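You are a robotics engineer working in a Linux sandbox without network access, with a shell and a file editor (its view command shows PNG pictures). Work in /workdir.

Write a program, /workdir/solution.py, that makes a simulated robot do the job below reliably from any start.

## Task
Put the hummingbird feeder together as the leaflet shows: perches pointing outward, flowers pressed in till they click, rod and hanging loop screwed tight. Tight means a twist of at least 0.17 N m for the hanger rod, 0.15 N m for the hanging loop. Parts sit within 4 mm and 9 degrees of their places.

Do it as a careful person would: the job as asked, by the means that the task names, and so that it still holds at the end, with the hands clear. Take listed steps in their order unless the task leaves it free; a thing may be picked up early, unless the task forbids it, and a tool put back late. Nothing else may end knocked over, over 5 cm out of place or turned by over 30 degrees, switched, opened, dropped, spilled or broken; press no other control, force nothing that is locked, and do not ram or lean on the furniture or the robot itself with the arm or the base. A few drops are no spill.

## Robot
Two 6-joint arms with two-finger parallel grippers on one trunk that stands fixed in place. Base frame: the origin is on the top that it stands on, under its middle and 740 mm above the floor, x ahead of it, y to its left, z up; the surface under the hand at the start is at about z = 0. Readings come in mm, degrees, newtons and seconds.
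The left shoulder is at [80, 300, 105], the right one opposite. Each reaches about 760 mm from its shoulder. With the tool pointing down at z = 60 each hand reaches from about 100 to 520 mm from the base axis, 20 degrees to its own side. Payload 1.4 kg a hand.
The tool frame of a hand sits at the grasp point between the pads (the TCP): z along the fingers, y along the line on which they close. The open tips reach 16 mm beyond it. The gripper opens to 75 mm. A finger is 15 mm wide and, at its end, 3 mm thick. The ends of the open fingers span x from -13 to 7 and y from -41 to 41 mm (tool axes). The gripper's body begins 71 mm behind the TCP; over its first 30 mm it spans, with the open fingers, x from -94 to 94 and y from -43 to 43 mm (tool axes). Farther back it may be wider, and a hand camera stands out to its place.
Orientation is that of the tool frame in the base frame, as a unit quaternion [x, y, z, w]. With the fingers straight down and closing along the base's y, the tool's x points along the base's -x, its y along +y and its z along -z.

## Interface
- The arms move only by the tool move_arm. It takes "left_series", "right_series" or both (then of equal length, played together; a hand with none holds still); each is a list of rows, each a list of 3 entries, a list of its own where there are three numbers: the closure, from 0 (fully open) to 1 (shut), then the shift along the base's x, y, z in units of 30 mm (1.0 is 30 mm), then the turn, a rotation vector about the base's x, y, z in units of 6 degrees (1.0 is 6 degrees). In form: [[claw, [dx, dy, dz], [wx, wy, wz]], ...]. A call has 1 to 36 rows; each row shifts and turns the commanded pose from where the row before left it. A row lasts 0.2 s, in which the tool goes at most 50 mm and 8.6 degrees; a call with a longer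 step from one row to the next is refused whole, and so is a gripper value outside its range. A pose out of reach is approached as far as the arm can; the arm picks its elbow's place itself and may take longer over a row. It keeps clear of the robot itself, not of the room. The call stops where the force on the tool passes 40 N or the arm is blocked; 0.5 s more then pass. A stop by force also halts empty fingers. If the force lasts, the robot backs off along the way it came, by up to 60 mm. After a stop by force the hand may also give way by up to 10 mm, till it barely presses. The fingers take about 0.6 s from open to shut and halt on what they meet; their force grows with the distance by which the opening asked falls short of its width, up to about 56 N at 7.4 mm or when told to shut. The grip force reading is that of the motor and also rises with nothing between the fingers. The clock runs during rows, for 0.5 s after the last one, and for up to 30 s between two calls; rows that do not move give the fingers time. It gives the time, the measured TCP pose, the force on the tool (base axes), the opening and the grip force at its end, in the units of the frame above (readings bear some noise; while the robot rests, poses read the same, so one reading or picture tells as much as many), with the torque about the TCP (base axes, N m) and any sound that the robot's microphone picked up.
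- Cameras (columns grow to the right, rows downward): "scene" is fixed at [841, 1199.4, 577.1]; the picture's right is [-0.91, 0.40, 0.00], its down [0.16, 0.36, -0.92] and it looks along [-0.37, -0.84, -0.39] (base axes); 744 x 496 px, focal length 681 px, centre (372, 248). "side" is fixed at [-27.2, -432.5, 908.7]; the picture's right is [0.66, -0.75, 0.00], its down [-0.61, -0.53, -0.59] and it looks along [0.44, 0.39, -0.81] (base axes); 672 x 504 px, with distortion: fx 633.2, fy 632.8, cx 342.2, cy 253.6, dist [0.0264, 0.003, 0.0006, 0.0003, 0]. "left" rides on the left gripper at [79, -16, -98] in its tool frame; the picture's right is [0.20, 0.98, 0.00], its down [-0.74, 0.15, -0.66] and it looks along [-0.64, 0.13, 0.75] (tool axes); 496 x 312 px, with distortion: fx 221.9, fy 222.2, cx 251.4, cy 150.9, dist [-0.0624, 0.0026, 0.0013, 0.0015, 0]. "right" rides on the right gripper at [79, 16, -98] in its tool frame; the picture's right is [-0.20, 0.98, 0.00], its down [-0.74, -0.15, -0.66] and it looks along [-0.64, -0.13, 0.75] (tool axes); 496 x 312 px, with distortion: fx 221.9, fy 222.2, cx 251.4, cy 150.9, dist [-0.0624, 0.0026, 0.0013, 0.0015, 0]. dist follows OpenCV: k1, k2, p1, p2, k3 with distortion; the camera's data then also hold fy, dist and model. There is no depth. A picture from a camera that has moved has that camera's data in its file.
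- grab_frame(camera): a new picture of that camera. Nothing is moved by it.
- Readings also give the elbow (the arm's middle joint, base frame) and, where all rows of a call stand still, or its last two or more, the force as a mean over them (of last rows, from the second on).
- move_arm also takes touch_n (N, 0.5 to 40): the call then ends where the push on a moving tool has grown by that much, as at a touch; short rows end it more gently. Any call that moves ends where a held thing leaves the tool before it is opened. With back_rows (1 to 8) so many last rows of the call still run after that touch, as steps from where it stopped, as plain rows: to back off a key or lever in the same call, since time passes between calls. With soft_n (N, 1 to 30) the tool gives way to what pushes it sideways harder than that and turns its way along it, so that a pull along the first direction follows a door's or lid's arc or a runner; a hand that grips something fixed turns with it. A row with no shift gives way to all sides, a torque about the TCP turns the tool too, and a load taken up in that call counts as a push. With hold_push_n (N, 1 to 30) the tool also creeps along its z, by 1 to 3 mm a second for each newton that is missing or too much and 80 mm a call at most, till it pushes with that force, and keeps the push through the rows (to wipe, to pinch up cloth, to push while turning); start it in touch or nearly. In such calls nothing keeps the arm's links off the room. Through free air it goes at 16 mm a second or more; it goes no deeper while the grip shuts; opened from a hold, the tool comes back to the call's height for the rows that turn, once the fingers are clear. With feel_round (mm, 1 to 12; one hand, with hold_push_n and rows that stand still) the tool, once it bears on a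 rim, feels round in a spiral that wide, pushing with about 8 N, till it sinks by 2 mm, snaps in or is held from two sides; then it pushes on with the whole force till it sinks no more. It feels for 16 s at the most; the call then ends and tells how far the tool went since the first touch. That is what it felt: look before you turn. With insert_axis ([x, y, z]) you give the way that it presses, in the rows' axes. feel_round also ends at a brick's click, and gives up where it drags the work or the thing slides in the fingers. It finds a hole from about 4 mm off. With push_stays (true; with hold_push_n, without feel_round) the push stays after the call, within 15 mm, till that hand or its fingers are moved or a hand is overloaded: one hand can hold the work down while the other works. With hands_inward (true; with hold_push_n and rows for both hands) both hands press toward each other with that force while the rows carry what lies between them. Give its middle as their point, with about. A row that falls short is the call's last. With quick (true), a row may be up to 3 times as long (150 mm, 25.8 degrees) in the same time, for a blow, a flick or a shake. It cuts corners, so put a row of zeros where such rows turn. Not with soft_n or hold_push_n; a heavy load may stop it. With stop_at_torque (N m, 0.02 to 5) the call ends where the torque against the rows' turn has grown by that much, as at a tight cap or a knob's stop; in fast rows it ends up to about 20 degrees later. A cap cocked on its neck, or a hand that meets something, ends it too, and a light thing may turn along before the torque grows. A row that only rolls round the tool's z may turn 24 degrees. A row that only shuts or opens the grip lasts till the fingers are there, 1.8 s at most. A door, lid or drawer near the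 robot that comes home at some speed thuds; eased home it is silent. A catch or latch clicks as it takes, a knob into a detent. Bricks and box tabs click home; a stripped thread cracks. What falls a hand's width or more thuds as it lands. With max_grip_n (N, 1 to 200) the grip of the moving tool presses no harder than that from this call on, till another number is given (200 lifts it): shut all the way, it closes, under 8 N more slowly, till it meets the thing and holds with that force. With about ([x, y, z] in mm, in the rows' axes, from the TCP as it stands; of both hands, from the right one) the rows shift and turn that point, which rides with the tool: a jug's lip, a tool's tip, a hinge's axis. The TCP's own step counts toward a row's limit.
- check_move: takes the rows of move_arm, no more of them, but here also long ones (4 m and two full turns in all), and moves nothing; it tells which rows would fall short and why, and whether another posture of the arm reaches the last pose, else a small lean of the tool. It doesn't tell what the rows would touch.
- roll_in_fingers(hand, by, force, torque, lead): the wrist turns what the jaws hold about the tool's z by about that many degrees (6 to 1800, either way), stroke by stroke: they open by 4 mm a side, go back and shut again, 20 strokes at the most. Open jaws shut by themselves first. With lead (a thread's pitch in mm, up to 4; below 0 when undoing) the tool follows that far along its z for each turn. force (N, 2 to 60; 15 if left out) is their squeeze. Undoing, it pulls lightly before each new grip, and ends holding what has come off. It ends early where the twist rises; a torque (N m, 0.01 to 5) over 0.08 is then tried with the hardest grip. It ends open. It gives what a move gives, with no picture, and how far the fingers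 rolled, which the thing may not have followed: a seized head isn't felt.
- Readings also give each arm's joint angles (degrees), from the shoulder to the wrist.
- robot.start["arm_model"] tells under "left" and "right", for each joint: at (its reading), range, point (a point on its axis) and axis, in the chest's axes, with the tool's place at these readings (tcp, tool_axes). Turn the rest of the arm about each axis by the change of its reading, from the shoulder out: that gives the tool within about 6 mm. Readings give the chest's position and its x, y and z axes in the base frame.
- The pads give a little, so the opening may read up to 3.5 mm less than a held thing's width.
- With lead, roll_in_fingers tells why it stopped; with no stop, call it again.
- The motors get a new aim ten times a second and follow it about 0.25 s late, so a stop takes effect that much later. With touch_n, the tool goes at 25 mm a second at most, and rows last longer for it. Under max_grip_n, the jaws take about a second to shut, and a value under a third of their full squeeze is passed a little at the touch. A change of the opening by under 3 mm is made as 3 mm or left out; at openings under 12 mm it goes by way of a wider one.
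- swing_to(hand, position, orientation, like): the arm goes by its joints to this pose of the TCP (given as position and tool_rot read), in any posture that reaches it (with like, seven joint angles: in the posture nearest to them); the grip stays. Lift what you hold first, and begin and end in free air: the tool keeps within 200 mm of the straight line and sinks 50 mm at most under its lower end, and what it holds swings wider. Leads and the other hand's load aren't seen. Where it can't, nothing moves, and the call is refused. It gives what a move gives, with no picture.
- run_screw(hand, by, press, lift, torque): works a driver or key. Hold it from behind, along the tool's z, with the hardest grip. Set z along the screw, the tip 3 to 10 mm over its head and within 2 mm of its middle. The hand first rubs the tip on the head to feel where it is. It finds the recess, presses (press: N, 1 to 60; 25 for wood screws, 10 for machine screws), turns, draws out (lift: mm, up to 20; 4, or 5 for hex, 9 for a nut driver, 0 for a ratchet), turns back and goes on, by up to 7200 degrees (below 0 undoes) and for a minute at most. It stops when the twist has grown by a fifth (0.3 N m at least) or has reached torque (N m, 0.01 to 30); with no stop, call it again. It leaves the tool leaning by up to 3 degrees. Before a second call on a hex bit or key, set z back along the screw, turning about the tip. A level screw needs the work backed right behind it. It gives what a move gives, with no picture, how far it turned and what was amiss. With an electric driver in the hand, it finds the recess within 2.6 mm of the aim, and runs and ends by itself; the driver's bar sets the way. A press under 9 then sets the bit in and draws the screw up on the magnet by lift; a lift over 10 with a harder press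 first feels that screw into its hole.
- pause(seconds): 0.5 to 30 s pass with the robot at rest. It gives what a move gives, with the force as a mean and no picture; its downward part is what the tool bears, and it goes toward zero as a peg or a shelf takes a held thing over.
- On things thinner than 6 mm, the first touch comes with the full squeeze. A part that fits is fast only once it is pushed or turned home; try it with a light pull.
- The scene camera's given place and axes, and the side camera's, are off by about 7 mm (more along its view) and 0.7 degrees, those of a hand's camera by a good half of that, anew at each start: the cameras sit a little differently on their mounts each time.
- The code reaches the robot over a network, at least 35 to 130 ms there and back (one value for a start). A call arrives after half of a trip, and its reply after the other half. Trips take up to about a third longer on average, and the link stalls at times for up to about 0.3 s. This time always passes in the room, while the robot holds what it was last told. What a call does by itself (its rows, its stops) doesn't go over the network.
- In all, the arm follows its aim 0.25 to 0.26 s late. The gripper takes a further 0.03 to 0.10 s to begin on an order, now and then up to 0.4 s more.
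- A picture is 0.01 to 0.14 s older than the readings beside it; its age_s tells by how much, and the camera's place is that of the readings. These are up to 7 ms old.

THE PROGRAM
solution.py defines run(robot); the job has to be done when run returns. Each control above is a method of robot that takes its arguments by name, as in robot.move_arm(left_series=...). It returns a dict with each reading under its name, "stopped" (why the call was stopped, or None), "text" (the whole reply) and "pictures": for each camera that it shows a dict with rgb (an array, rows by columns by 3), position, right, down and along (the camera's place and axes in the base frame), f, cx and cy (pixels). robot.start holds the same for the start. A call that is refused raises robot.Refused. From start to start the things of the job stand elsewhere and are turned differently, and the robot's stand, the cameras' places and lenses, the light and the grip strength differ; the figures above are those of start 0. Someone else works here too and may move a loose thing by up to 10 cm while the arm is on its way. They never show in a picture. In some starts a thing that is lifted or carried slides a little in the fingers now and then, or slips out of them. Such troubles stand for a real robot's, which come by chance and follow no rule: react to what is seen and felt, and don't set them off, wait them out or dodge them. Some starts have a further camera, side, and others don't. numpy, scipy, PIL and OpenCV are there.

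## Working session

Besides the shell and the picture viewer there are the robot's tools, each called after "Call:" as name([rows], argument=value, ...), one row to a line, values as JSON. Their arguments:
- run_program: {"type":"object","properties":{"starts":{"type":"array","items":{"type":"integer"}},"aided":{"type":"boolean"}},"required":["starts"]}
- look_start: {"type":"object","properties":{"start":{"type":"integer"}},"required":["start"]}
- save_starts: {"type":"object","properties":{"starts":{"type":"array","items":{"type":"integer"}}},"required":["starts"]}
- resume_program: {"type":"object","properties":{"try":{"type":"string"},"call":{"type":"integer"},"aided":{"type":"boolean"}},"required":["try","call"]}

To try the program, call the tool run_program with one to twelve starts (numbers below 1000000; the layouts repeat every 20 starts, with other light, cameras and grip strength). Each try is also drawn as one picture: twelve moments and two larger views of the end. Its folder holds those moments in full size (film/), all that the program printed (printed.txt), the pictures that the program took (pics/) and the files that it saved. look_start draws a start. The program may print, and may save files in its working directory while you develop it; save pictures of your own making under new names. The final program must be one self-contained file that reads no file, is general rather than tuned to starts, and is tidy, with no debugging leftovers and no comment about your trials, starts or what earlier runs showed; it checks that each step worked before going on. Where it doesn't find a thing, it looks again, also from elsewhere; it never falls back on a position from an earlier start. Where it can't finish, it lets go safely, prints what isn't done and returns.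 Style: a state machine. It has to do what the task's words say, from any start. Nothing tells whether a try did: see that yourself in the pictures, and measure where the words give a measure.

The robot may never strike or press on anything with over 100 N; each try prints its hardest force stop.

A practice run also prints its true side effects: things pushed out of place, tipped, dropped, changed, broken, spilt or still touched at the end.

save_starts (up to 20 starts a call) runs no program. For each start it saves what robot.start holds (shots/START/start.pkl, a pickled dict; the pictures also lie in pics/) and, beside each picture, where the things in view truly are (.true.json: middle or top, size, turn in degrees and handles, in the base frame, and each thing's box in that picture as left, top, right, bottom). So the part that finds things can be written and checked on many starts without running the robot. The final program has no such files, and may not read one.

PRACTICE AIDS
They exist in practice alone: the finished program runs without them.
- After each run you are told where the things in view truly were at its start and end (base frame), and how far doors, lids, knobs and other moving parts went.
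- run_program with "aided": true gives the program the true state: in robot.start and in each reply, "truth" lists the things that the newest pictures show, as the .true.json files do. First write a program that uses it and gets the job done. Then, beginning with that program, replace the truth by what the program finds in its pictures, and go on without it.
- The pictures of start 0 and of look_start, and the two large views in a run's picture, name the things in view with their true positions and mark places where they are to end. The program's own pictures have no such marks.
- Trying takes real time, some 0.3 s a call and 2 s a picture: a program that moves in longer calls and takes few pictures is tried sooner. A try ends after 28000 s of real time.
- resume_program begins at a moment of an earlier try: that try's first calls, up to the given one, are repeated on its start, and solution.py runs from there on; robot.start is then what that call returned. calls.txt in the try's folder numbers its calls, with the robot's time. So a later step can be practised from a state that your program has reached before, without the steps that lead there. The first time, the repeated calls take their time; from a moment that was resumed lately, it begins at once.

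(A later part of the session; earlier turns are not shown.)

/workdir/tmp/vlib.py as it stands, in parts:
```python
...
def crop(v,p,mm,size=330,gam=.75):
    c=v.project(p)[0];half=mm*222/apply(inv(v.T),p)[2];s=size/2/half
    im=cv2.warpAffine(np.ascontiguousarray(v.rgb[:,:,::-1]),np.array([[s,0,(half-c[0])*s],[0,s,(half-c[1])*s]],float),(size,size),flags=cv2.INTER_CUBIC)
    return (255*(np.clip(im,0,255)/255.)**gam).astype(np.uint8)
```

Call:
run_program(starts=[416,417,418,419,400,403], aided=false)

```text
start 416: the program ran to its end; ended at 1955 s after 917 calls; force stops 0; side effects: none; picture: runs/094_start416/film.png
truly, at the start (base frame, mm): feeder basin middle [416.0, 5.0, 34.0], turned -117.0 degrees; feeder cover middle [307.0, -334.0, 10.0], turned -125.0 degrees; bird perch middle [431.0, 509.0, 6.0], turned -116.0 degrees; bird perch middle [222.0, -10.0, 6.0], turned -18.0 degrees; bird perch middle [106.0, 150.0, 6.0], turned -172.0 degrees; bird perch middle [312.0, 430.0, 6.0], turned -72.0 degrees; ant moat middle [550.0, -387.0, 10.0], turned -75.0 degrees; feeding flower middle [351.0, 142.0, 10.0], turned -17.0 degrees; feeding flower middle [219.0, 134.0, 11.0], turned -156.0 degrees; feeding flower middle [254.0, 337.0, 11.0], turned 70.0 degrees; feeding flower middle [511.0, 370.0, 11.0], turned -69.0 degrees; hanger rod middle [470.0, -210.0, 66.0], turned -90.0 degrees; hanging loop middle [564.0, -284.0, 8.0], turned 76.0 degrees; leaflet middle [660.0, -22.0, 133.0], turned -90.0 degrees
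truly, at the end (base frame, mm): feeder basin middle [338.0, -2.0, 34.0], turned -118.0 degrees; feeder cover middle [337.0, -2.0, 44.0], turned -28.0 degrees; bird perch middle [249.0, 45.0, 24.0], turned 152.0 degrees; bird perch middle [426.0, -49.0, 24.0], turned -28.0 degrees; bird perch middle [291.0, -91.0, 24.0], turned -118.0 degrees; bird perch middle [385.0, 87.0, 24.0], turned 62.0 degrees; ant moat middle [338.0, -2.0, 139.0], turned -30.0 degrees; feeding flower middle [381.0, -26.0, 40.0], turned -26.0 degrees; feeding flower middle [293.0, 21.0, 40.0], turned -156.0 degrees; feeding flower middle [361.0, 42.0, 40.0], turned 74.0 degrees; feeding flower middle [314.0, -47.0, 40.0], turned -128.0 degrees; hanger rod middle [338.0, -2.0, 107.0], turned -91.0 degrees; hanging loop middle [338.0, -2.0, 174.0], turned 72.0 degrees
perch 1 is on
perch 2 is on
perch 3 is on
perch 4 is on
cover 1 is on
flower 1 is on
flower 2 is on
flower 3 is on
flower 4 is on
rod 1 is on
rod is tight, at about 0.40 N m
moat 1 is on
loop 1 is on
loop is tight, at about 0.38 N m
the feeder is together

start 417: the program ran to its end; ended at 1611 s after 750 calls; force stops 0; side effects: none; picture: runs/094_start417/film.png
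truly, at the start (base frame, mm): feeder basin middle [228.0, 67.0, 34.0], turned -31.0 degrees; feeder cover middle [226.0, -208.0, 10.0], turned -29.0 degrees; bird perch middle [416.0, 149.0, 6.0], turned -20.0 degrees; bird perch middle [286.0, 257.0, 19.0], turned 16.0 degrees; bird perch middle [431.0, 286.0, 6.0], turned -13.0 degrees; bird perch middle [407.0, 486.0, 6.0], turned -21.0 degrees; ant moat middle [307.0, -384.0, 10.0], turned 141.0 degrees; feeding flower middle [487.0, 289.0, 11.0], turned -54.0 degrees; feeding flower middle [267.0, 372.0, 10.0], turned 63.0 degrees; feeding flower middle [416.0, 9.0, 11.0], turned 167.0 degrees; feeding flower middle [218.0, 346.0, 11.0], turned 162.0 degrees; hanger rod middle [420.0, -210.0, 66.0], turned -90.0 degrees; hanging loop middle [467.0, -399.0, 8.0], turned -20.0 degrees; leaflet middle [604.0, -73.0, 133.0], turned -96.0 degrees
truly, at the end (base frame, mm): feeder basin middle [250.0, 23.0, 34.0], turned -62.0 degrees; feeder cover middle [250.0, 23.0, 44.0], turned -61.0 degrees; bird perch middle [202.0, 111.0, 24.0], turned 118.0 degrees; bird perch middle [338.0, 71.0, 24.0], turned 28.0 degrees; bird perch middle [298.0, -66.0, 24.0], turned -61.0 degrees; bird perch middle [162.0, -26.0, 24.0], turned -152.0 degrees; ant moat middle [250.0, 22.0, 139.0], turned -87.0 degrees; feeding flower middle [294.0, 47.0, 40.0], turned -59.0 degrees; feeding flower middle [274.0, -21.0, 40.0], turned 100.0 degrees; feeding flower middle [206.0, -1.0, 40.0], turned 129.0 degrees; feeding flower middle [226.0, 67.0, 40.0], turned 144.0 degrees; hanger rod middle [250.0, 23.0, 107.0], turned -76.0 degrees; hanging loop middle [250.0, 23.0, 174.0], turned 178.0 degrees
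perch 1 is on
perch 2 is on
perch 3 is on
perch 4 is on
cover 1 is on
flower 1 is on
flower 2 is on
flower 3 is on
flower 4 is on
rod 1 is on
rod is tight, at about 0.38 N m
approach: the moat is not as it was seen
moat 1 is on
loop 1 is on
loop is tight, at about 0.32 N m
the feeder is together

start 418: the program ran to its end; ended at 2098 s after 985 calls; force stops 0; side effects: none; picture: runs/094_start418/film.png
truly, at the start (base frame, mm): feeder basin middle [381.0, -61.0, 34.0], turned -13.0 degrees; feeder cover middle [232.0, -403.0, 10.0], turned 19.0 degrees; bird perch middle [205.0, 286.0, 6.0], turned -45.0 degrees; bird perch middle [496.0, 338.0, 6.0], turned -138.0 degrees; bird perch middle [412.0, 350.0, 6.0], turned -39.0 degrees; bird perch middle [565.0, 201.0, 6.0], turned 44.0 degrees; ant moat middle [329.0, -227.0, 10.0], turned -139.0 degrees; feeding flower middle [297.0, 185.0, 11.0], turned 80.0 degrees; feeding flower middle [465.0, 268.0, 11.0], turned -76.0 degrees; feeding flower middle [281.0, 94.0, 11.0], turned -1.0 degrees; feeding flower middle [490.0, 113.0, 11.0], turned 47.0 degrees; hanger rod middle [470.0, -310.0, 66.0], turned -90.0 degrees; hanging loop middle [556.0, -391.0, 8.0], turned 50.0 degrees; leaflet middle [609.0, -86.0, 133.0], turned -89.0 degrees
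truly, at the end (base frame, mm): feeder basin middle [240.0, -31.0, 34.0], turned 17.0 degrees; feeder cover middle [239.0, -31.0, 44.0], turned 107.0 degrees; bird perch middle [336.0, -3.0, 24.0], turned 17.0 degrees; bird perch middle [143.0, -60.0, 24.0], turned -163.0 degrees; bird perch middle [269.0, -127.0, 24.0], turned -73.0 degrees; bird perch middle [210.0, 65.0, 24.0], turned 107.0 degrees; ant moat middle [239.0, -32.0, 139.0], turned -68.0 degrees; feeding flower middle [225.0, 17.0, 40.0], turned 74.0 degrees; feeding flower middle [287.0, -17.0, 40.0], turned -86.0 degrees; feeding flower middle [191.0, -45.0, 40.0], turned 3.0 degrees; feeding flower middle [253.0, -79.0, 40.0], turned 125.0 degrees; hanger rod middle [240.0, -31.0, 107.0], turned -65.0 degrees; hanging loop middle [291.0, 374.0, 7.0], turned 24.0 degrees
perch 1 is on
perch 2 is on
perch 3 is on
perch 4 is on
cover 1 is on
flower 1 is on
flower 2 is on
flower 3 is on
lay_down: the left arm was stopped: stopped in row 8 (left hand): the held thing left the tool; the commanded pose is now the measured one
grasp: the flower is not as it was seen
flower 4 is on
rod 1 is on
rod is tight, at about 0.41 N m
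moat 1 is on
lay_down: the right arm was stopped: stopped in row 12 (right hand): the held thing left the tool; the commanded pose is now the measured one
line_up: the left arm was stopped: stopped in row 4 (left hand): the held thing left the tool; the commanded pose is now the measured one
lay_down: the left arm was stopped: stopped in row 16 (left hand): the held thing left the tool; the commanded pose is now the measured one
line_up: the loop is not seen well in the fingers
line_up: the loop is not seen well in the fingers
line_up: the loop is not seen well in the fingers
line_up: the left arm was stopped: stopped in row 5 (left hand): the held thing left the tool; the commanded pose is now the measured one
line_up: the loop is not seen well in the fingers
not done: loop

start 419: the program ran to its end; ended at 1524 s after 790 calls; force stops 0; side effects: none; picture: runs/094_start419/film.png
truly, at the start (base frame, mm): feeder basin middle [423.0, -85.0, 34.0], turned -109.0 degrees; feeder cover middle [230.0, -308.0, 10.0], turned -91.0 degrees; bird perch middle [207.0, 180.0, 6.0], turned -13.0 degrees; bird perch middle [272.0, 170.0, 6.0], turned -100.0 degrees; bird perch middle [312.0, 92.0, 6.0], turned -112.0 degrees; bird perch middle [149.0, 74.0, 6.0], turned 169.0 degrees; ant moat middle [384.0, -481.0, 10.0], turned 5.0 degrees; feeding flower middle [482.0, 239.0, 11.0], turned -95.0 degrees; feeding flower middle [234.0, -42.0, 11.0], turned 109.0 degrees; feeding flower middle [370.0, 358.0, 11.0], turned -151.0 degrees; feeding flower middle [466.0, 161.0, 11.0], turned 123.0 degrees; hanger rod middle [470.0, -310.0, 66.0], turned -90.0 degrees; hanging loop middle [498.0, -257.0, 8.0], turned -8.0 degrees; leaflet middle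 [677.0, -102.0, 133.0], turned -90.0 degrees
truly, at the end (base frame, mm): feeder basin middle [330.0, -34.0, 34.0], turned -143.0 degrees; feeder cover middle [330.0, -33.0, 44.0], turned -54.0 degrees; bird perch middle [410.0, 27.0, 24.0], turned 37.0 degrees; bird perch middle [250.0, -94.0, 24.0], turned -143.0 degrees; bird perch middle [391.0, -113.0, 24.0], turned -53.0 degrees; bird perch middle [269.0, 46.0, 24.0], turned 127.0 degrees; ant moat middle [331.0, -34.0, 139.0], turned 47.0 degrees; feeding flower middle [370.0, -4.0, 40.0], turned -126.0 degrees; feeding flower middle [290.0, -63.0, 40.0], turned 105.0 degrees; feeding flower middle [300.0, 7.0, 40.0], turned -168.0 degrees; feeding flower middle [359.0, -74.0, 40.0], turned 89.0 degrees; hanger rod middle [330.0, -33.0, 107.0], turned -87.0 degrees; hanging loop middle [331.0, -33.0, 174.0], turned 32.0 degrees
approach: the basin is not as it was seen
perch 1 is on
perch 2 is on
perch 3 is on
perch 4 is on
cover 1 is on
flower 1 is on
flower 2 is on
flower 3 is on
flower 4 is on
rod 1 is on
rod is tight, at about 0.38 N m
moat 1 is on
loop 1 is on
loop is tight, at about 0.42 N m
the feeder is together

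start 400: the program ran to its end; ended at 1749 s after 806 calls; force stops 0; side effects: none; picture: runs/094_start400/film.png
truly, at the start (base frame, mm): feeder basin middle [428.0, 37.0, 34.0], turned -9.0 degrees; feeder cover middle [224.0, -247.0, 10.0], turned -66.0 degrees; bird perch middle [593.0, 464.0, 6.0], turned 56.0 degrees; bird perch middle [498.0, 214.0, 6.0], turned 81.0 degrees; bird perch middle [168.0, 180.0, 6.0], turned 112.0 degrees; bird perch middle [178.0, 259.0, 6.0], turned 154.0 degrees; ant moat middle [504.0, -377.0, 16.0], turned 89.0 degrees; feeding flower middle [265.0, 126.0, 11.0], turned -150.0 degrees; feeding flower middle [234.0, 53.0, 11.0], turned -84.0 degrees; feeding flower middle [502.0, 318.0, 11.0], turned -155.0 degrees; feeding flower middle [275.0, 313.0, 11.0], turned -56.0 degrees; hanger rod middle [470.0, -210.0, 66.0], turned -90.0 degrees; hanging loop middle [510.0, -124.0, 8.0], turned 135.0 degrees; leaflet middle [672.0, 12.0, 133.0], turned -92.0 degrees
truly, at the end (base frame, mm): feeder basin middle [238.0, -54.0, 34.0], turned -55.0 degrees; feeder cover middle [238.0, -54.0, 44.0], turned -54.0 degrees; bird perch middle [179.0, 27.0, 24.0], turned 125.0 degrees; bird perch middle [320.0, 4.0, 24.0], turned 35.0 degrees; bird perch middle [156.0, -112.0, 24.0], turned -145.0 degrees; bird perch middle [296.0, -136.0, 24.0], turned -55.0 degrees; ant moat middle [238.0, -54.0, 139.0], turned 171.0 degrees; feeding flower middle [208.0, -13.0, 40.0], turned -154.0 degrees; feeding flower middle [278.0, -25.0, 40.0], turned -81.0 degrees; feeding flower middle [197.0, -83.0, 40.0], turned -77.0 degrees; feeding flower middle [267.0, -95.0, 40.0], turned 84.0 degrees; hanger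 rod middle [238.0, -54.0, 107.0], turned -88.0 degrees; hanging loop middle [238.0, -55.0, 174.0], turned -61.0 degrees
perch 1 is on
perch 2 is on
perch 3 is on
perch 4 is on
cover 1 is on
flower 1 is on
flower 2 is on
flower 3 is on
flower 4 is on
rod 1 is on
rod is tight, at about 0.45 N m
moat 1 is on
loop 1 is on
loop is tight, at about 0.49 N m
the feeder is together

start 403: the program ran to its end; ended at 1797 s after 866 calls; force stops 0; side effects: none; picture: runs/094_start403/film.png
truly, at the start (base frame, mm): feeder basin middle [417.0, -127.0, 34.0], turned 173.0 degrees; feeder cover middle [297.0, -401.0, 10.0], turned 176.0 degrees; bird perch middle [156.0, 252.0, 6.0], turned -139.0 degrees; bird perch middle [172.0, 192.0, 6.0], turned 65.0 degrees; bird perch middle [333.0, 72.0, 14.0], turned -18.0 degrees; bird perch middle [224.0, -67.0, 6.0], turned 135.0 degrees; ant moat middle [529.0, -478.0, 10.0], turned 34.0 degrees; feeding flower middle [475.0, 303.0, 11.0], turned -72.0 degrees; feeding flower middle [465.0, 161.0, 11.0], turned 39.0 degrees; feeding flower middle [463.0, 59.0, 11.0], turned 14.0 degrees; feeding flower middle [217.0, 37.0, 11.0], turned -5.0 degrees; hanger rod middle [470.0, -310.0, 66.0], turned -90.0 degrees; hanging loop middle [248.0, -168.0, 8.0], turned -12.0 degrees; leaflet middle [669.0, -3.0, 133.0], turned -94.0 degrees
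truly, at the end (base frame, mm): feeder basin middle [339.0, -35.0, 34.0], turned 129.0 degrees; feeder cover middle [338.0, -35.0, 44.0], turned -141.0 degrees; bird perch middle [276.0, 43.0, 24.0], turned 129.0 degrees; bird perch middle [417.0, 28.0, 24.0], turned 39.0 degrees; bird perch middle [402.0, -112.0, 24.0], turned -51.0 degrees; bird perch middle [261.0, -98.0, 24.0], turned -141.0 degrees; ant moat middle [339.0, -35.0, 139.0], turned 79.0 degrees; feeding flower middle [377.0, -3.0, 40.0], turned -78.0 degrees; feeding flower middle [300.0, -66.0, 40.0], turned 22.0 degrees; feeding flower middle [370.0, -73.0, 40.0], turned 9.0 degrees; feeding flower middle [307.0, 4.0, 40.0], turned -6.0 degrees; hanger rod middle [339.0, -35.0, 107.0], turned -76.0 degrees; hanging loop middle [339.0, -34.0, 174.0], turned 34.0 degrees
grasp: the right arm was stopped: stopped in row 7 (right hand): the held thing left the tool; the commanded pose is now the measured one
approach: the basin is not as it was seen
perch 1 is on
perch 2 is on
perch 3 is on
perch 4 is on
cover 1 is on
flower 1 is on
flower 2 is on
flower 3 is on
flower 4 is on
rod 1 is on
rod is tight, at about 0.47 N m
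moat 1 is on
loop 1 is on
loop is tight, at about 0.42 N m
the feeder is together
```

```bash
cd /workdir; cmp solution.py tmp/solution_090.py && echo same; awk '$1>=690' runs/094_start418/calls.txt | awk '{printf "%s:%s:%s ", $1,$2,substr($4,1,1)} END{print ""}'; ls runs/094_start418/pics | tail -70 | tr '\n' ' '; sed -n "$(grep -n '    def run(self)' src/p90*.py | cut -d: -f1),+62p" src/p90*.py
```

```text
same
690:1477.8:m 691:1479.4:m 692:1481.0:m 693:1482.5:m 694:1484.1:m 695:1485.4:m 696:1488.6:m 697:1490.1:m 698:1494.3:m 699:1495.1:s 700:1495.2:g 701:1496.5:m 702:1498.7:m 703:1498.7:g 704:1500.9:m 705:1502.7:m 706:1504.4:m 707:1507.1:m 708:1507.1:g 709:1512.6:m 710:1512.7:g 711:1520.7:m 712:1521.7:m 713:1521.7:g 714:1521.8:g 715:1524.1:m 716:1526.3:m 717:1528.4:m 718:1530.6:m 719:1532.8:m 720:1534.9:m 721:1537.1:m 722:1537.1:g 723:1537.3:g 724:1539.5:m 725:1539.6:g 726:1539.7:g 727:1542.0:m 728:1544.1:m 729:1546.3:m 730:1548.4:m 731:1550.6:m 732:1552.8:m 733:1552.8:g 734:1552.9:g 735:1554.8:m 736:1557.8:m 737:1559.3:m 738:1560.9:m 739:1562.4:m 740:1565.6:m 741:1565.6:g 742:1574.8:m 743:1577.4:m 744:1578.5:m 745:1584.4:m 746:1584.4:g 747:1586.0:m 748:1588.0:m 749:1588.0:g 750:1590.0:m 751:1591.6:m 752:1594.0:m 753:1594.0:g 754:1598.0:m 755:1599.5:m 756:1601.1:m 757:1602.4:m 758:1603.2:s 759:1604.5:m 760:1607.9:m 761:1609.5:m 762:1613.3:m 763:1613.3:g 764:1616.7:m 765:1616.8:g 766:1619.8:m 767:1619.8:g 768:1623.0:m 769:1626.2:m 770:1626.3:g 771:1627.7:m 772:1630.0:m 773:1630.1:g 774:1632.1:m 775:1633.8:m 776:1635.5:m 777:1638.1:m 778:1638.1:g 779:1646.8:m 780:1649.2:m 781:1649.2:g 782:1652.0:m 783:1653.9:m 784:1655.3:m 785:1658.5:m 786:1659.6:m 787:1667.5:m 788:1669.0:m 789:1670.4:m 790:1675.4:m 791:1675.5:g 792:1678.5:m 793:1678.5:g 794:1681.3:m 795:1681.4:g 796:1683.8:m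 797:1691.7:m 798:1695.4:m 799:1695.5:g 800:1697.0:m 801:1699.2:m 802:1699.2:g 803:1701.5:m 804:1703.2:m 805:1705.8:m 806:1705.8:g 807:1707.6:m 808:1709.1:m 809:1710.5:m 810:1711.2:s 811:1712.8:m 812:1720.6:m 813:1721.3:m 814:1722.9:m 815:1724.0:m 816:1728.9:m 817:1728.9:g 818:1731.5:m 819:1731.6:g 820:1736.2:m 821:1736.2:g 822:1739.5:m 823:1743.7:m 824:1743.7:g 825:1745.1:m 826:1747.2:m 827:1747.3:g 828:1749.3:m 829:1750.8:m 830:1753.4:m 831:1753.4:g 832:1762.1:m 833:1765.7:m 834:1767.3:m 835:1768.6:m 836:1769.4:s 837:1770.9:m 838:1774.8:m 839:1776.3:m 840:1777.5:m 841:1780.9:m 842:1780.9:g 843:1785.2:m 844:1785.2:g 845:1788.4:m 846:1788.5:g 847:1790.8:m 848:1793.8:m 849:1793.8:g 850:1795.4:m 851:1797.2:m 852:1797.2:g 853:1799.4:m 854:1801.0:m 855:1803.3:m 856:1803.4:g 857:1809.7:m 858:1809.7:g 859:1811.4:m 860:1813.0:m 861:1819.5:m 862:1819.5:g 863:1822.3:m 864:1824.0:m 865:1825.4:m 866:1828.6:m 867:1834.6:m 868:1835.9:m 869:1837.1:m 870:1840.5:m 871:1840.5:g 872:1844.7:m 873:1844.8:g 874:1847.0:m 875:1847.0:g 876:1849.2:m 877:1857.0:m 878:1860.0:m 879:1860.0:g 880:1861.4:m 881:1863.6:m 882:1863.6:g 883:1865.8:m 884:1867.5:m 885:1869.3:m 886:1871.6:m 887:1871.7:g 888:1879.0:m 889:1879.0:g 890:1880.7:m 891:1882.3:m 892:1890.0:m 893:1890.1:g 894:1892.8:m 895:1894.6:m 896:1896.0:m 897:1899.2:m 898:1905.2:m 899:1906.6:m 900:1907.7:m 901:1911.1:m 902:1911.2:g 903:1915.4:m 904:1915.4:g 905:1923.2:m 906:1923.3:g 907:1925.6:m 908:1928.0:m 909:1928.0:g 910:1929.4:m 911:1931.5:m 912:1931.6:g 913:1933.8:m 914:1935.5:m 915:1937.1:m 916:1939.4:m 917:1939.5:g 918:1947.0:m 919:1947.0:g 920:1948.7:m 921:1950.3:m 922:1958.4:m 923:1958.5:g 924:1961.2:m 925:1963.0:m 926:1964.3:m 927:1967.5:m 928:1973.7:m 929:1975.1:m 930:1976.2:m 931:1979.4:m 932:1979.5:g 933:1984.1:m 934:1984.1:g 935:1986.8:m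 936:1986.8:g 937:1989.1:m 938:1997.0:m 939:2000.9:m 940:2001.0:g 941:2002.5:m 942:2004.7:m 943:2004.7:g 944:2006.9:m 945:2008.5:m 946:2010.8:m 947:2010.9:g 948:2012.3:m 949:2013.9:m 950:2015.2:m 951:2016.0:s 952:2017.5:m 953:2023.2:m 954:2024.9:m 955:2026.1:m 956:2029.5:m 957:2029.5:g 958:2033.9:m 959:2034.0:g 960:2041.8:m 961:2041.8:g 962:2044.0:m 963:2047.4:m 964:2047.4:g 965:2049.0:m 966:2051.2:m 967:2051.2:g 968:2053.2:m 969:2054.8:m 970:2057.3:m 971:2057.3:g 972:2064.8:m 973:2064.9:g 974:2066.6:m 975:2069.8:m 976:2071.3:m 977:2079.1:m 978:2079.1:g 979:2081.7:m 980:2083.5:m 981:2085.3:m 982:2088.5:m 983:2090.0:m 984:2091.6:m 985:2097.6:m 
862_left.json 862_left.png 866_left.json 866_left.png 878_left.json 878_left.png 880_left.json 880_left.png 882_left.json 882_left.png 885_left.json 885_left.png 888_left.json 888_left.png 892_left.json 892_left.png 903_left.json 903_left.png 905_left.json 905_left.png 907_left.json 907_left.png 910_left.json 910_left.png 913_left.json 913_left.png 918_left.json 918_left.png 920_left.json 920_left.png 924_left.json 924_left.png 933_left.json 933_left.png 935_left.json 935_left.png 937_left.json 937_left.png 941_left.json 941_left.png 944_left.json 944_left.png 949_left.json 949_left.png 951_left.json 951_left.png 955_left.json 955_left.png 965_left.json 965_left.png 967_left.json 967_left.png 969_left.json 969_left.png 972_left.json 972_left.png 975_left.json 975_left.png 980_left.json 980_left.png 982_left.json 982_left.png 986_left.json 986_left.png 995_left.json 995_left.png 997_left.json 997_left.png 999_left.json 999_left.png     def run(self):
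        state = self.begin
        for _ in range(MOST_STATES):
            try:
                state = state()
            except (Trouble, self.robot.Refused) as trouble:
                print(f"{state.__name__}: {trouble}")
                self.setbacks += 1
                state = self.recover
            if state is None or self.setbacks > PATIENCE:
                break
        self.stand_down()

    @property
    def step(self):
        return self.feeder.steps_left()[0]

    @property
    def clicks(self):
        return sum(arm.clicks for arm in self.arms)

    @property
    def unclicked(self):
        return len(self.feeder.parts(FLOWER)) - self.clicks

    def decide(self):
        if self.feeder is None:
            return self.find_basin
        if not self.calibrated:
            return self.calibrate_arms
        if self.astray:
            return self.find_feeder_again
        if self.lost:
            return self.stand_back
        if any(arm.load for arm in self.arms):
            return self.line_up if self.move.mounts else self.lay_down
        if any(len(self.world.all(kind)) < count for kind, count in WANTED):
            return self.search
        if not self.sited:
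            return self.choose_site
        self.feeder.unclicked = self.unclicked - self.mute
        if not self.feeder.steps_left():
            return None if self.inspected else self.inspect
        if self.feeder.slack(self.step):
            return self.take_thread if self.step.thread else self.press_flower
        return self.choose_part

    # ------------------------------------------------------------ looking
    def look_from(self, arm, postures):
        self.world.park(self.world.other(arm))
        views = []
        for q in postures:
            self.world.go(arm, q)
            views.append(self.world.look(arm))
        return views

    def survey(self, spots, count):
        """Views down on some spots of the table, by each arm that is near enough."""
        self.rounds += 1
        views = []
        for arm in self.arms:
            near = spots[np.linalg.norm(spots[:, :2] - arm.foot, axis=1) < 660]
            if len(near):
```

```bash
cd /workdir && sed -n "$(grep -n '    def choose_part' src/p90*.py | cut -d: -f1),$(grep -n '    def push_home' src/p90*.py | cut -d: -f1)p" src/p90*.py
```

```text
    def choose_part(self):
        """Takes the handiest part for the step; if none can go straight on, one is laid better, or what is in its way."""
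        world, step = self.world, self.step
        loose = self.feeder.loose(step.kind)
        self.move = handiest(plan_move(world, thing, self.feeder.goals(step), rise=step.rise) for thing in loose)
        self.move.mounts, self.seat, self.watched, self.tries, self.taps = self.move.cost < np.inf, None, False, 0, []
        if not self.move.mounts:
            self.move = handiest(map(self.plan_laying, loose))
        if self.move.cost == np.inf:
            near = [thing for kind, _ in WANTED for thing in self.feeder.loose(kind)
                    if any(0 < norm(thing.centre - part.centre) < kind.size + 60 for part in loose)]
            self.move = handiest(map(self.plan_laying, near))
        if self.move.cost == np.inf:
            world.failed = []
            self.lose(loose[0], loose[0].centre)
            raise Trouble(f"there is no way to take the {step.kind.name}")
        return self.approach

    # ------------------------------------------------------------ taking
    def give_up_taking(self, why):
        thing = self.move.thing
        self.world.failed.append(thing.T @ self.move.tool)
        self.lose(thing, thing.centre)
        raise Trouble(why)

    def sight_part(self, thing, views):
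        """Corrects the pose of a thing that lies on the table; gives it up for lost if it is not there."""
        if thing is self.feeder.basin:
            there = self.feeder.sight(views)
        else:
            found = refit(views, thing, self.world.meshes_near(thing.centre, 120, [thing]))
            found_again = self.missed is not None and norm(self.missed - thing.centre) < 6
            there = found.score > (0.3 if found_again else 0.62)
            thing.T = settled(thing.kind, found.T) if there and found.score > 0.5 else thing.T
        if not there:
            self.missed = thing.centre
            self.give_up_taking(f"the {thing.kind.name} is not as it was seen")

    def approach(self):
        world, move = self.world, self.move
        arm, thing, before = move.arm, move.thing, move.thing.T
        Q = arm.reach(np.array([moved(thing.T @ move.tool, height * UP) for height in (65, 50, LIFT)]))
        q = Q[np.argmax(arm.room(Q) > 2)]
        wide = world.clearance(arm, q[None], hand_balls(arm.side, WIDEST), other=False)[0] > 10
        world.park(world.other(arm))
        arm.grip(WIDEST if wide else move.grip.width + SLACK)
        self.views = self.look_from(arm, [q])
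        self.sight_part(thing, self.views)
        same = (np.array(gap(before @ move.tool, thing.T @ move.tool)) < (15, 25)).all()
        return self.grasp if same and taking_costs(world, arm, thing, move.grip, move.tool[None])[0] < np.inf else self.decide

    def grasp(self):
        world, move = self.world, self.move
        arm, thing, grip = move.arm, move.thing, move.grip
        arm.grip(grip.width + SLACK)
        arm.line(moved(thing.T @ move.tool, 20 * UP))
        self.sight_part(thing, [world.look(arm)] + self.views)
        self.views, self.missed, T = [], None, thing.T @ move.tool
        tip = apply(inv(move.tool), grip.spot)
        arm.line(T, 4)
        if apply(arm.pose, tip)[2] > apply(T, tip)[2] + 1.2:
            arm.nod(tip, apply(T, tip)[2])
        arm.grip(0, grip.squeeze)
        if not fits(arm.width, grip.width):
            self.give_up_taking(f"the fingers did not close on the {thing.kind.name} as they should")
        arm.load, arm.hold = thing, grip.squared(inv(arm.pose) @ thing.T)
        arm.line(moved(T, LIFT * UP), 5, push=np.r_[0, 0, BASIN_WEIGHT * (thing.kind is BASIN), 0, 0, 0])
        self.sight_load(arm, world.look(arm))
        return self.decide

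    def sight_load(self, arm, view):
        """Checks that a hand still holds its load, and measures how."""
        if not fits(arm.width, self.move.grip.width):
            raise Trouble(f"the {arm.load.kind.name} has slipped in the fingers")
        found = fit_held(view, self.move, self.world.meshes_near(arm.pose[:3, 3], 80, [arm.load]))
        if found.score > 0.5:
            hold = inv(arm.pose) @ found.T
            arm.hold = blend(arm.hold, hold, 0.55 if (np.array(gap(hold, arm.hold)) < (1.5, 3)).all() else 1)
        return found.score > 0.5

    # ------------------------------------------------------------ putting down
    def let_go(self, arm, width, rise):
        """Opens the fingers as wide as there is room for, and takes them away without brushing anything.

        A flower is pushed lightly till they are open, or the arm would pull it out as it springs back."""
        if arm.push.any():
            arm.press(5 * (arm.load.kind is FLOWER))
        arm.load = None
        openings = np.minimum(width + np.array([24, 16, 8]), WIDEST)
        costs, paths = zip(*(self.world.way_out(arm, opening, rise) for opening in openings))
        k = int(np.argmin(np.array(costs) + (0, 0.05, 0.1)))
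        arm.grip(openings[k])
        arm.push = FREE
        arm.follow(paths[k])

    def lay_down(self):
        world, move = self.world, self.move
        arm, thing = move.arm, move.thing
        for goals, prices in self.layouts(thing):
            k = cheapest_end(world, arm, thing, goals @ inv(arm.hold), prices, move.grip, LIFT)[1]
            if k is not None:
                break
        else:
            raise Trouble(f"there is no place for the {thing.kind.name}")
        self.sight_load(arm, self.look_from(arm, [moved(goals[k], LIFT * UP) @ inv(arm.hold)])[0])
        arm.line(goals[k] @ inv(arm.hold), 4, free=False)
        lowest = apply(arm.hold, thing.kind.mesh.V[apply(arm.pose @ arm.hold, thing.kind.mesh.V)[:, 2].argmin()])
        arm.nod(lowest, apply(goals[k], thing.kind.mesh.V)[:, 2].min() - 1.5)
        thing.T = arm.pose @ arm.hold
        self.let_go(arm, move.grip.width, LIFT)
        if thing is self.feeder.basin:
            self.feeder.move_to(levelled(thing.T))
            self.sited, self.astray = True, not self.feeder.sight(self.close_looks(thing.centre, 2, arm))
        else:
            self.setbacks += 1
            self.lose(thing, thing.centre)
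        return self.decide

    # ------------------------------------------------------------ putting together
    def goal(self, above=0.0):
        return moved(self.feeder.parts(self.step.carrier)[0].T @ self.seat, above * UP)

    def height(self, arm):
        """How far the part in a hand is above its seat."""
        return (arm.pose @ arm.hold - self.goal())[2, 3]

    def measure(self, arm, doubt):
        """One picture tells both how the part is held and where its socket is, so the arm's own errors drop out."""
        view = self.world.look(arm)
        load = arm.load.kind.mesh.at(arm.pose @ arm.hold)
        self.sight_feeder([view], load, doubt)
        if self.step.carrier is COVER:
            self.feeder.sight_cover([view], load)
        if not self.sight_load(arm, view):
            self.move.mounts = False
            raise Trouble(f"the {arm.load.kind.name} is not seen well in the fingers")
        if self.watched:
            self.cross_check(arm, view)

    def cross_check(self, arm, own):
        """The other hand's camera looks across the holding hand's line of sight, and corrects where the socket is."""
        feeder, view = self.feeder, self.world.look(self.world.other(arm))
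        T, mesh, gripper = arm.pose @ arm.hold, arm.load.kind.mesh, gripper_mesh(arm.width).at(arm.pose)
        whole = fit([view], feeder.mesh(), feeder.T, spread((5, 5, 3), (0.5, 0.5, 2)), mesh.at(T) + gripper, 16, levelled(feeder.T), most=400)
        others = feeder.mesh().at(whole.T) + gripper
        part = fit([view], mesh, best_shift(view, mesh, T, 8, others), spread(3, 3), others, 4, T, np.zeros(3))
        if min(whole.score, part.score) > 0.5:
            miss = (feeder.T @ inv(whole.T) @ part.T - T)[:3, 3]
            mine, theirs = vagueness(own, T[:3, 3]), vagueness(view, T[:3, 3]) + np.linalg.inv(part.info)[:3, :3]
            feeder.move_to(moved(feeder.T, -mine @ np.linalg.solve(mine + theirs, miss)))

    def post_watcher(self, arm):
        self.rounds += 1
        q = watching_posture(self.world, self.world.other(arm), self.rounds)
        if q is not None:
            self.world.go(self.world.other(arm), q)
            self.watched, self.taps = True, []

    def line_up(self):
        step, arm = self.step, self.move.arm
        tools = self.feeder.goals(step) @ inv(arm.hold)
        prices = np.array([gap(T, arm.pose)[1] / 200 for T in tools])
        k = cheapest_end(self.world, arm, arm.load, shift(z=2) @ tools, prices, self.move.grip, step.rise)[1]
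        self.tries += 1
        if k is None or self.tries > 5:
            self.world.failed.append(arm.load.T @ self.move.tool)
            self.move.mounts = False
            return self.lay_down
        self.seat = self.feeder.seats(step)[k]
        if not self.watched or gap(tools[k], arm.pose)[1] > 10:
            self.world.park(self.world.other(arm))
            self.watched = False
        self.world.go(arm, moved(tools[k], step.rise * UP))
        self.measure(arm, 4)
        if gap(tools[k], self.goal() @ inv(arm.hold))[1] > 6:
            return self.line_up
        if not self.watched and (self.taps or step.kind in (MOAT, LOOP)):
            self.post_watcher(arm)
            self.measure(arm, 2)
        return self.enter

    def aim_off(self, arm):
        """How far beside the socket to aim. A picture leaves distances in doubt, and the height of a tap on the rim tells them."""
        sight = unit(apply(arm.pose, arm.hold[:3, 3]) - apply(arm.pose, arm.mount[:3, 3]))
        error = np.clip(sum(self.taps) / (len(self.taps) + 0.2) / sight[2], -3, 3) * sight * (1, 1, 0) * (not self.watched)
        k = max(len(self.taps) - 1, 0)
        return error + rz(heading(sight)) @ (0.8 * np.cos(2.4 * k), 0.4 * np.sin(2.4 * k), 0) * k ** 0.5

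    def enter(self):
        """Sets the part's end into the mouth of its socket."""
        step, arm = self.step, self.move.arm
        off = self.aim_off(arm)
        for _ in range(3):
            arm.hover(moved(self.goal(step.touch), off) @ inv(arm.hold), arm.hold[:3, 3], step.lead + 4)
            self.measure(arm, 1.5)
            if norm(arm.miss(arm.hold[:3, 3], self.goal(step.touch)[:3, 3] + off)) < 0.9 or self.height(arm) < step.touch + 0.5:
                break
        arm.nod(arm.hold[:3, 3], self.goal(step.touch - 7)[2, 3])
        if -3.5 < self.height(arm) - step.touch < -1.5:
            arm.stir(5, 6)
        if self.height(arm) - step.touch < -3.5:
            return self.push_home
        self.measure(arm, 1.5)
        self.taps.append(self.height(arm) - step.touch)
        arm.line(moved(arm.pose, (step.lead + 10) * UP), 4)
        return self.enter if len(self.taps) % (4 if self.watched else 2) else self.line_up

    def centre_cover(self, arm):
        """Turns the cover, by the flower in its hole, to the middle of its play: at the ends a mere touch can make it jump."""
        feeder, stem = self.feeder, arm.hold[:3, 3]
        for lead in (1, 2, 3.5):
            skew = feeder.skew(apply(arm.pose, stem))
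            if abs(skew) > 1.6 * DEG:
                turn = skew + np.sign(skew) * lead * DEG
                arm.line(moved(arm.pose, np.cross(apply(arm.pose, stem) - feeder.basin.centre, turn * UP)), 1.5, free=False)
        feeder.turn_cover(feeder.skew(apply(arm.pose, stem)) - feeder.skew(self.goal()[:3, 3]))

    def push_home(self):
```

View /workdir/runs/094_start418/film.png

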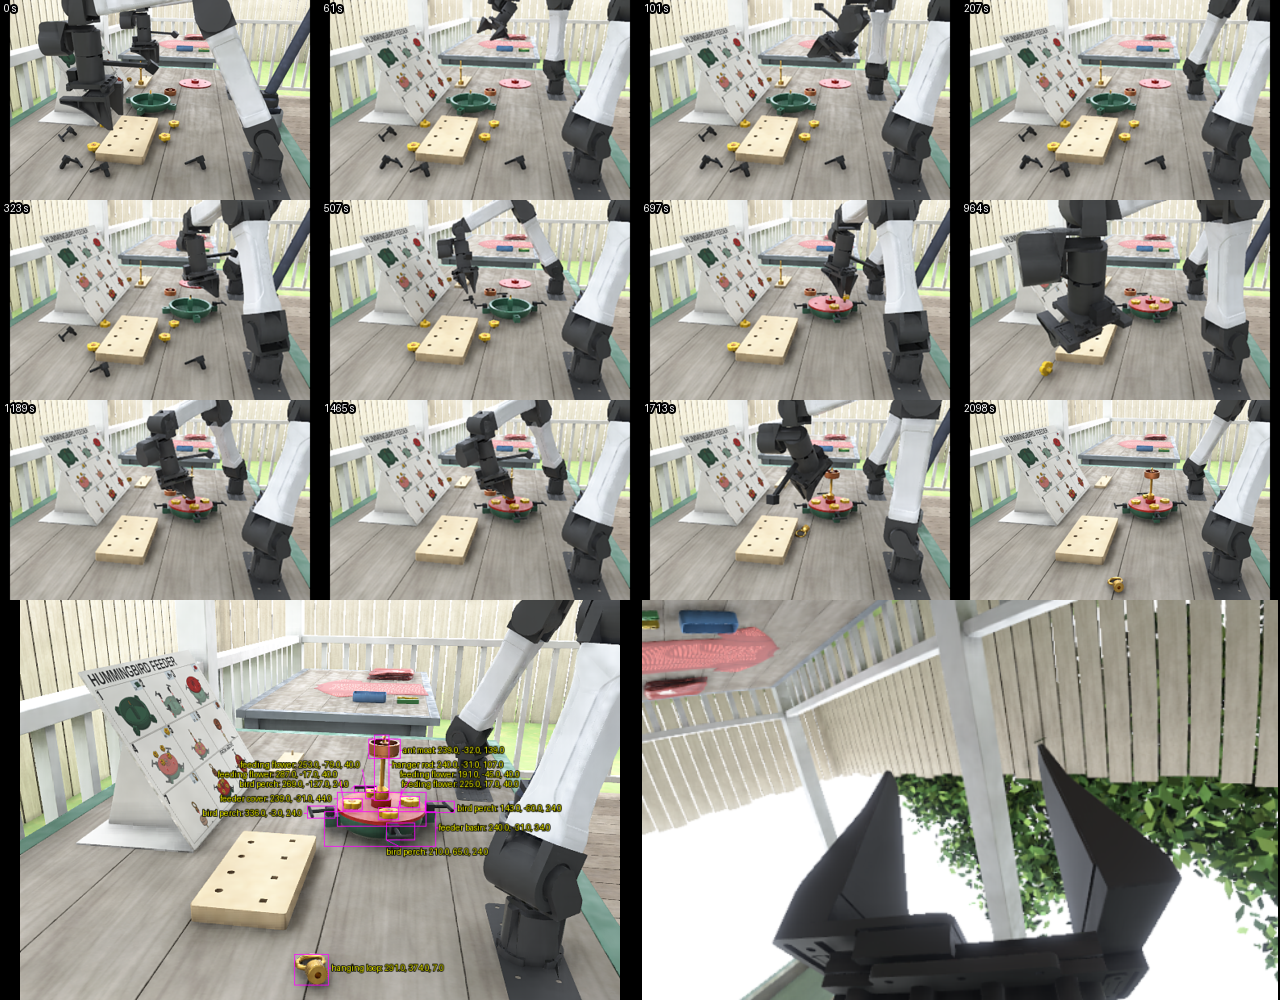

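```bash
cd /workdir && cat > tmp/y418.py <<'EOF'
import glob, json, numpy as np
from PIL import Image, ImageDraw
run='runs/094_start418'
calls=[l.split() for l in open(run+'/calls.txt') if l[0].isdigit()]
grabs=[int(c[0]) for c in calls if c[3]=='grab_frame']
import os
files=sorted(glob.glob(run+'/pics/*.png'), key=lambda f:int(os.path.basename(f).split('_')[0]))
files=[f for f in files if not os.path.basename(f).startswith('000')]
print(len(grabs),len(files))
m=dict(zip(grabs[::-1],files[::-1]))
import sys
want=[int(a) for a in sys.argv[1:]]
W=Image.new('RGB',(4*400,((len(want)+3)//4)*400))
for i,c in enumerate(want):
    im=Image.open(m[c]).convert('RGB').crop((160,60,360,260)).resize((400,400),Image.LANCZOS)
    ImageDraw.Draw(im).text((4,4),f'{c} {os.path.basename(m[c])}',fill=(0,255,255))
    W.paste(im,(400*(i%4),400*(i//4)))
W.save('tmp/o.png')
EOF
python tmp/y418.py 856 858 887 889 917 919 971 973 862 893 923 978; sed -n "$(grep -n '^def fit_held' src/p*.py | cut -d: -f2),+25p" $(grep -l '^def fit_held' src/p*.py); grep -n "PATIENCE\|MOST_STATES" src/p90*.py | head -3; grep -n "LOOP" src/p50*.py src/p80*.py | head -20
```

```text
243 243
def fit_held(view, move, others=None):
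    """Fits the thing in an arm's fingers; it may have slid, or swung round the line on which they close."""
    kind, grip, tool = move.thing.kind, move.grip, move.arm.pose
    prior = tool @ grip.squared(move.arm.hold)
    tolerance, pivot = grip.play(prior, tool[:3, 1]), np.array(grip.spot, float)
    found = true_turn([view], kind, fit([view], kind.mesh, tool @ move.arm.hold, tolerance, others, prior=prior, centre=pivot), tolerance, others)
    for swings in ((0,), (-15, 15), (-35, 35)):
        guesses = [turned(prior, rotation(tool[:3, 1] * swing * DEG), apply(prior, pivot)) for swing in swings if found.score < 0.7]
        found = better(found, [fit([view], kind.mesh, best_shift(view, kind.mesh, T, 16, others), tolerance / 3, others, prior=T, centre=pivot)
                               for T in guesses])
    return found


def vagueness(view, point):
    """The covariance of a point that one view has placed: it tells directions far better than distances."""
    sight = unit(point - view.T[:3, 3])
    return 0.35 ** 2 * np.eye(3) + 2.5 ** 2 * np.outer(sight, sight)


def origin_doubt(view, mesh, T, others):
    """The covariance that a fit in a view would leave for a mesh's origin."""
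    outline = Outline(view, mesh, T, others, 80)
    outline.keep(outline.border())
    J = pixel_jacobian(view, T, outline, T[:3, 3])[1]
    return np.linalg.inv(spread(3, 3) + J.T @ J * outline.spacing / 12)[:3, :3]

4:PATIENCE, MOST_STATES = 12, 900   # setbacks in a row without a part gained; states in all
27:        for _ in range(MOST_STATES):
34:            if state is None or self.setbacks > PATIENCE:
src/p50_world.py:52:LOOP = Kind("loop", make_loop(), [drum(9.9, 0, 17), drum(16.2, -2.6, 2.6, pose(rx(np.pi / 2), (0, 0, 32.4)), 5.1)], 180, [UP, (0.1, 0.97, -0.2)], 2)
src/p80_plan.py:46:              LOOP: [Grip(LOOP, (0, 0, 7), ALL_ROUND, 19.7, squeeze=40)]}
src/p80_plan.py:53:               LOOP: [Grip(LOOP, (0, 0, 32.4), ALL_ROUND, 32.4, 11, 40, price=4, axis=Y_AXIS)]
src/p80_plan.py:54:               + [Grip(LOOP, (0, 0, 32.4) + ry(a * DEG) @ (0, 0, 13.65), (a, a + 180), 5.1, 11, 40, price=5, axis=Y_AXIS) for a in (-90, -45, 45, 90)]
src/p80_plan.py:55:               + [Grip(LOOP, (0, 0, 7), ALL_ROUND, 19.7, squeeze=40, price=9, askew=True)]}
```

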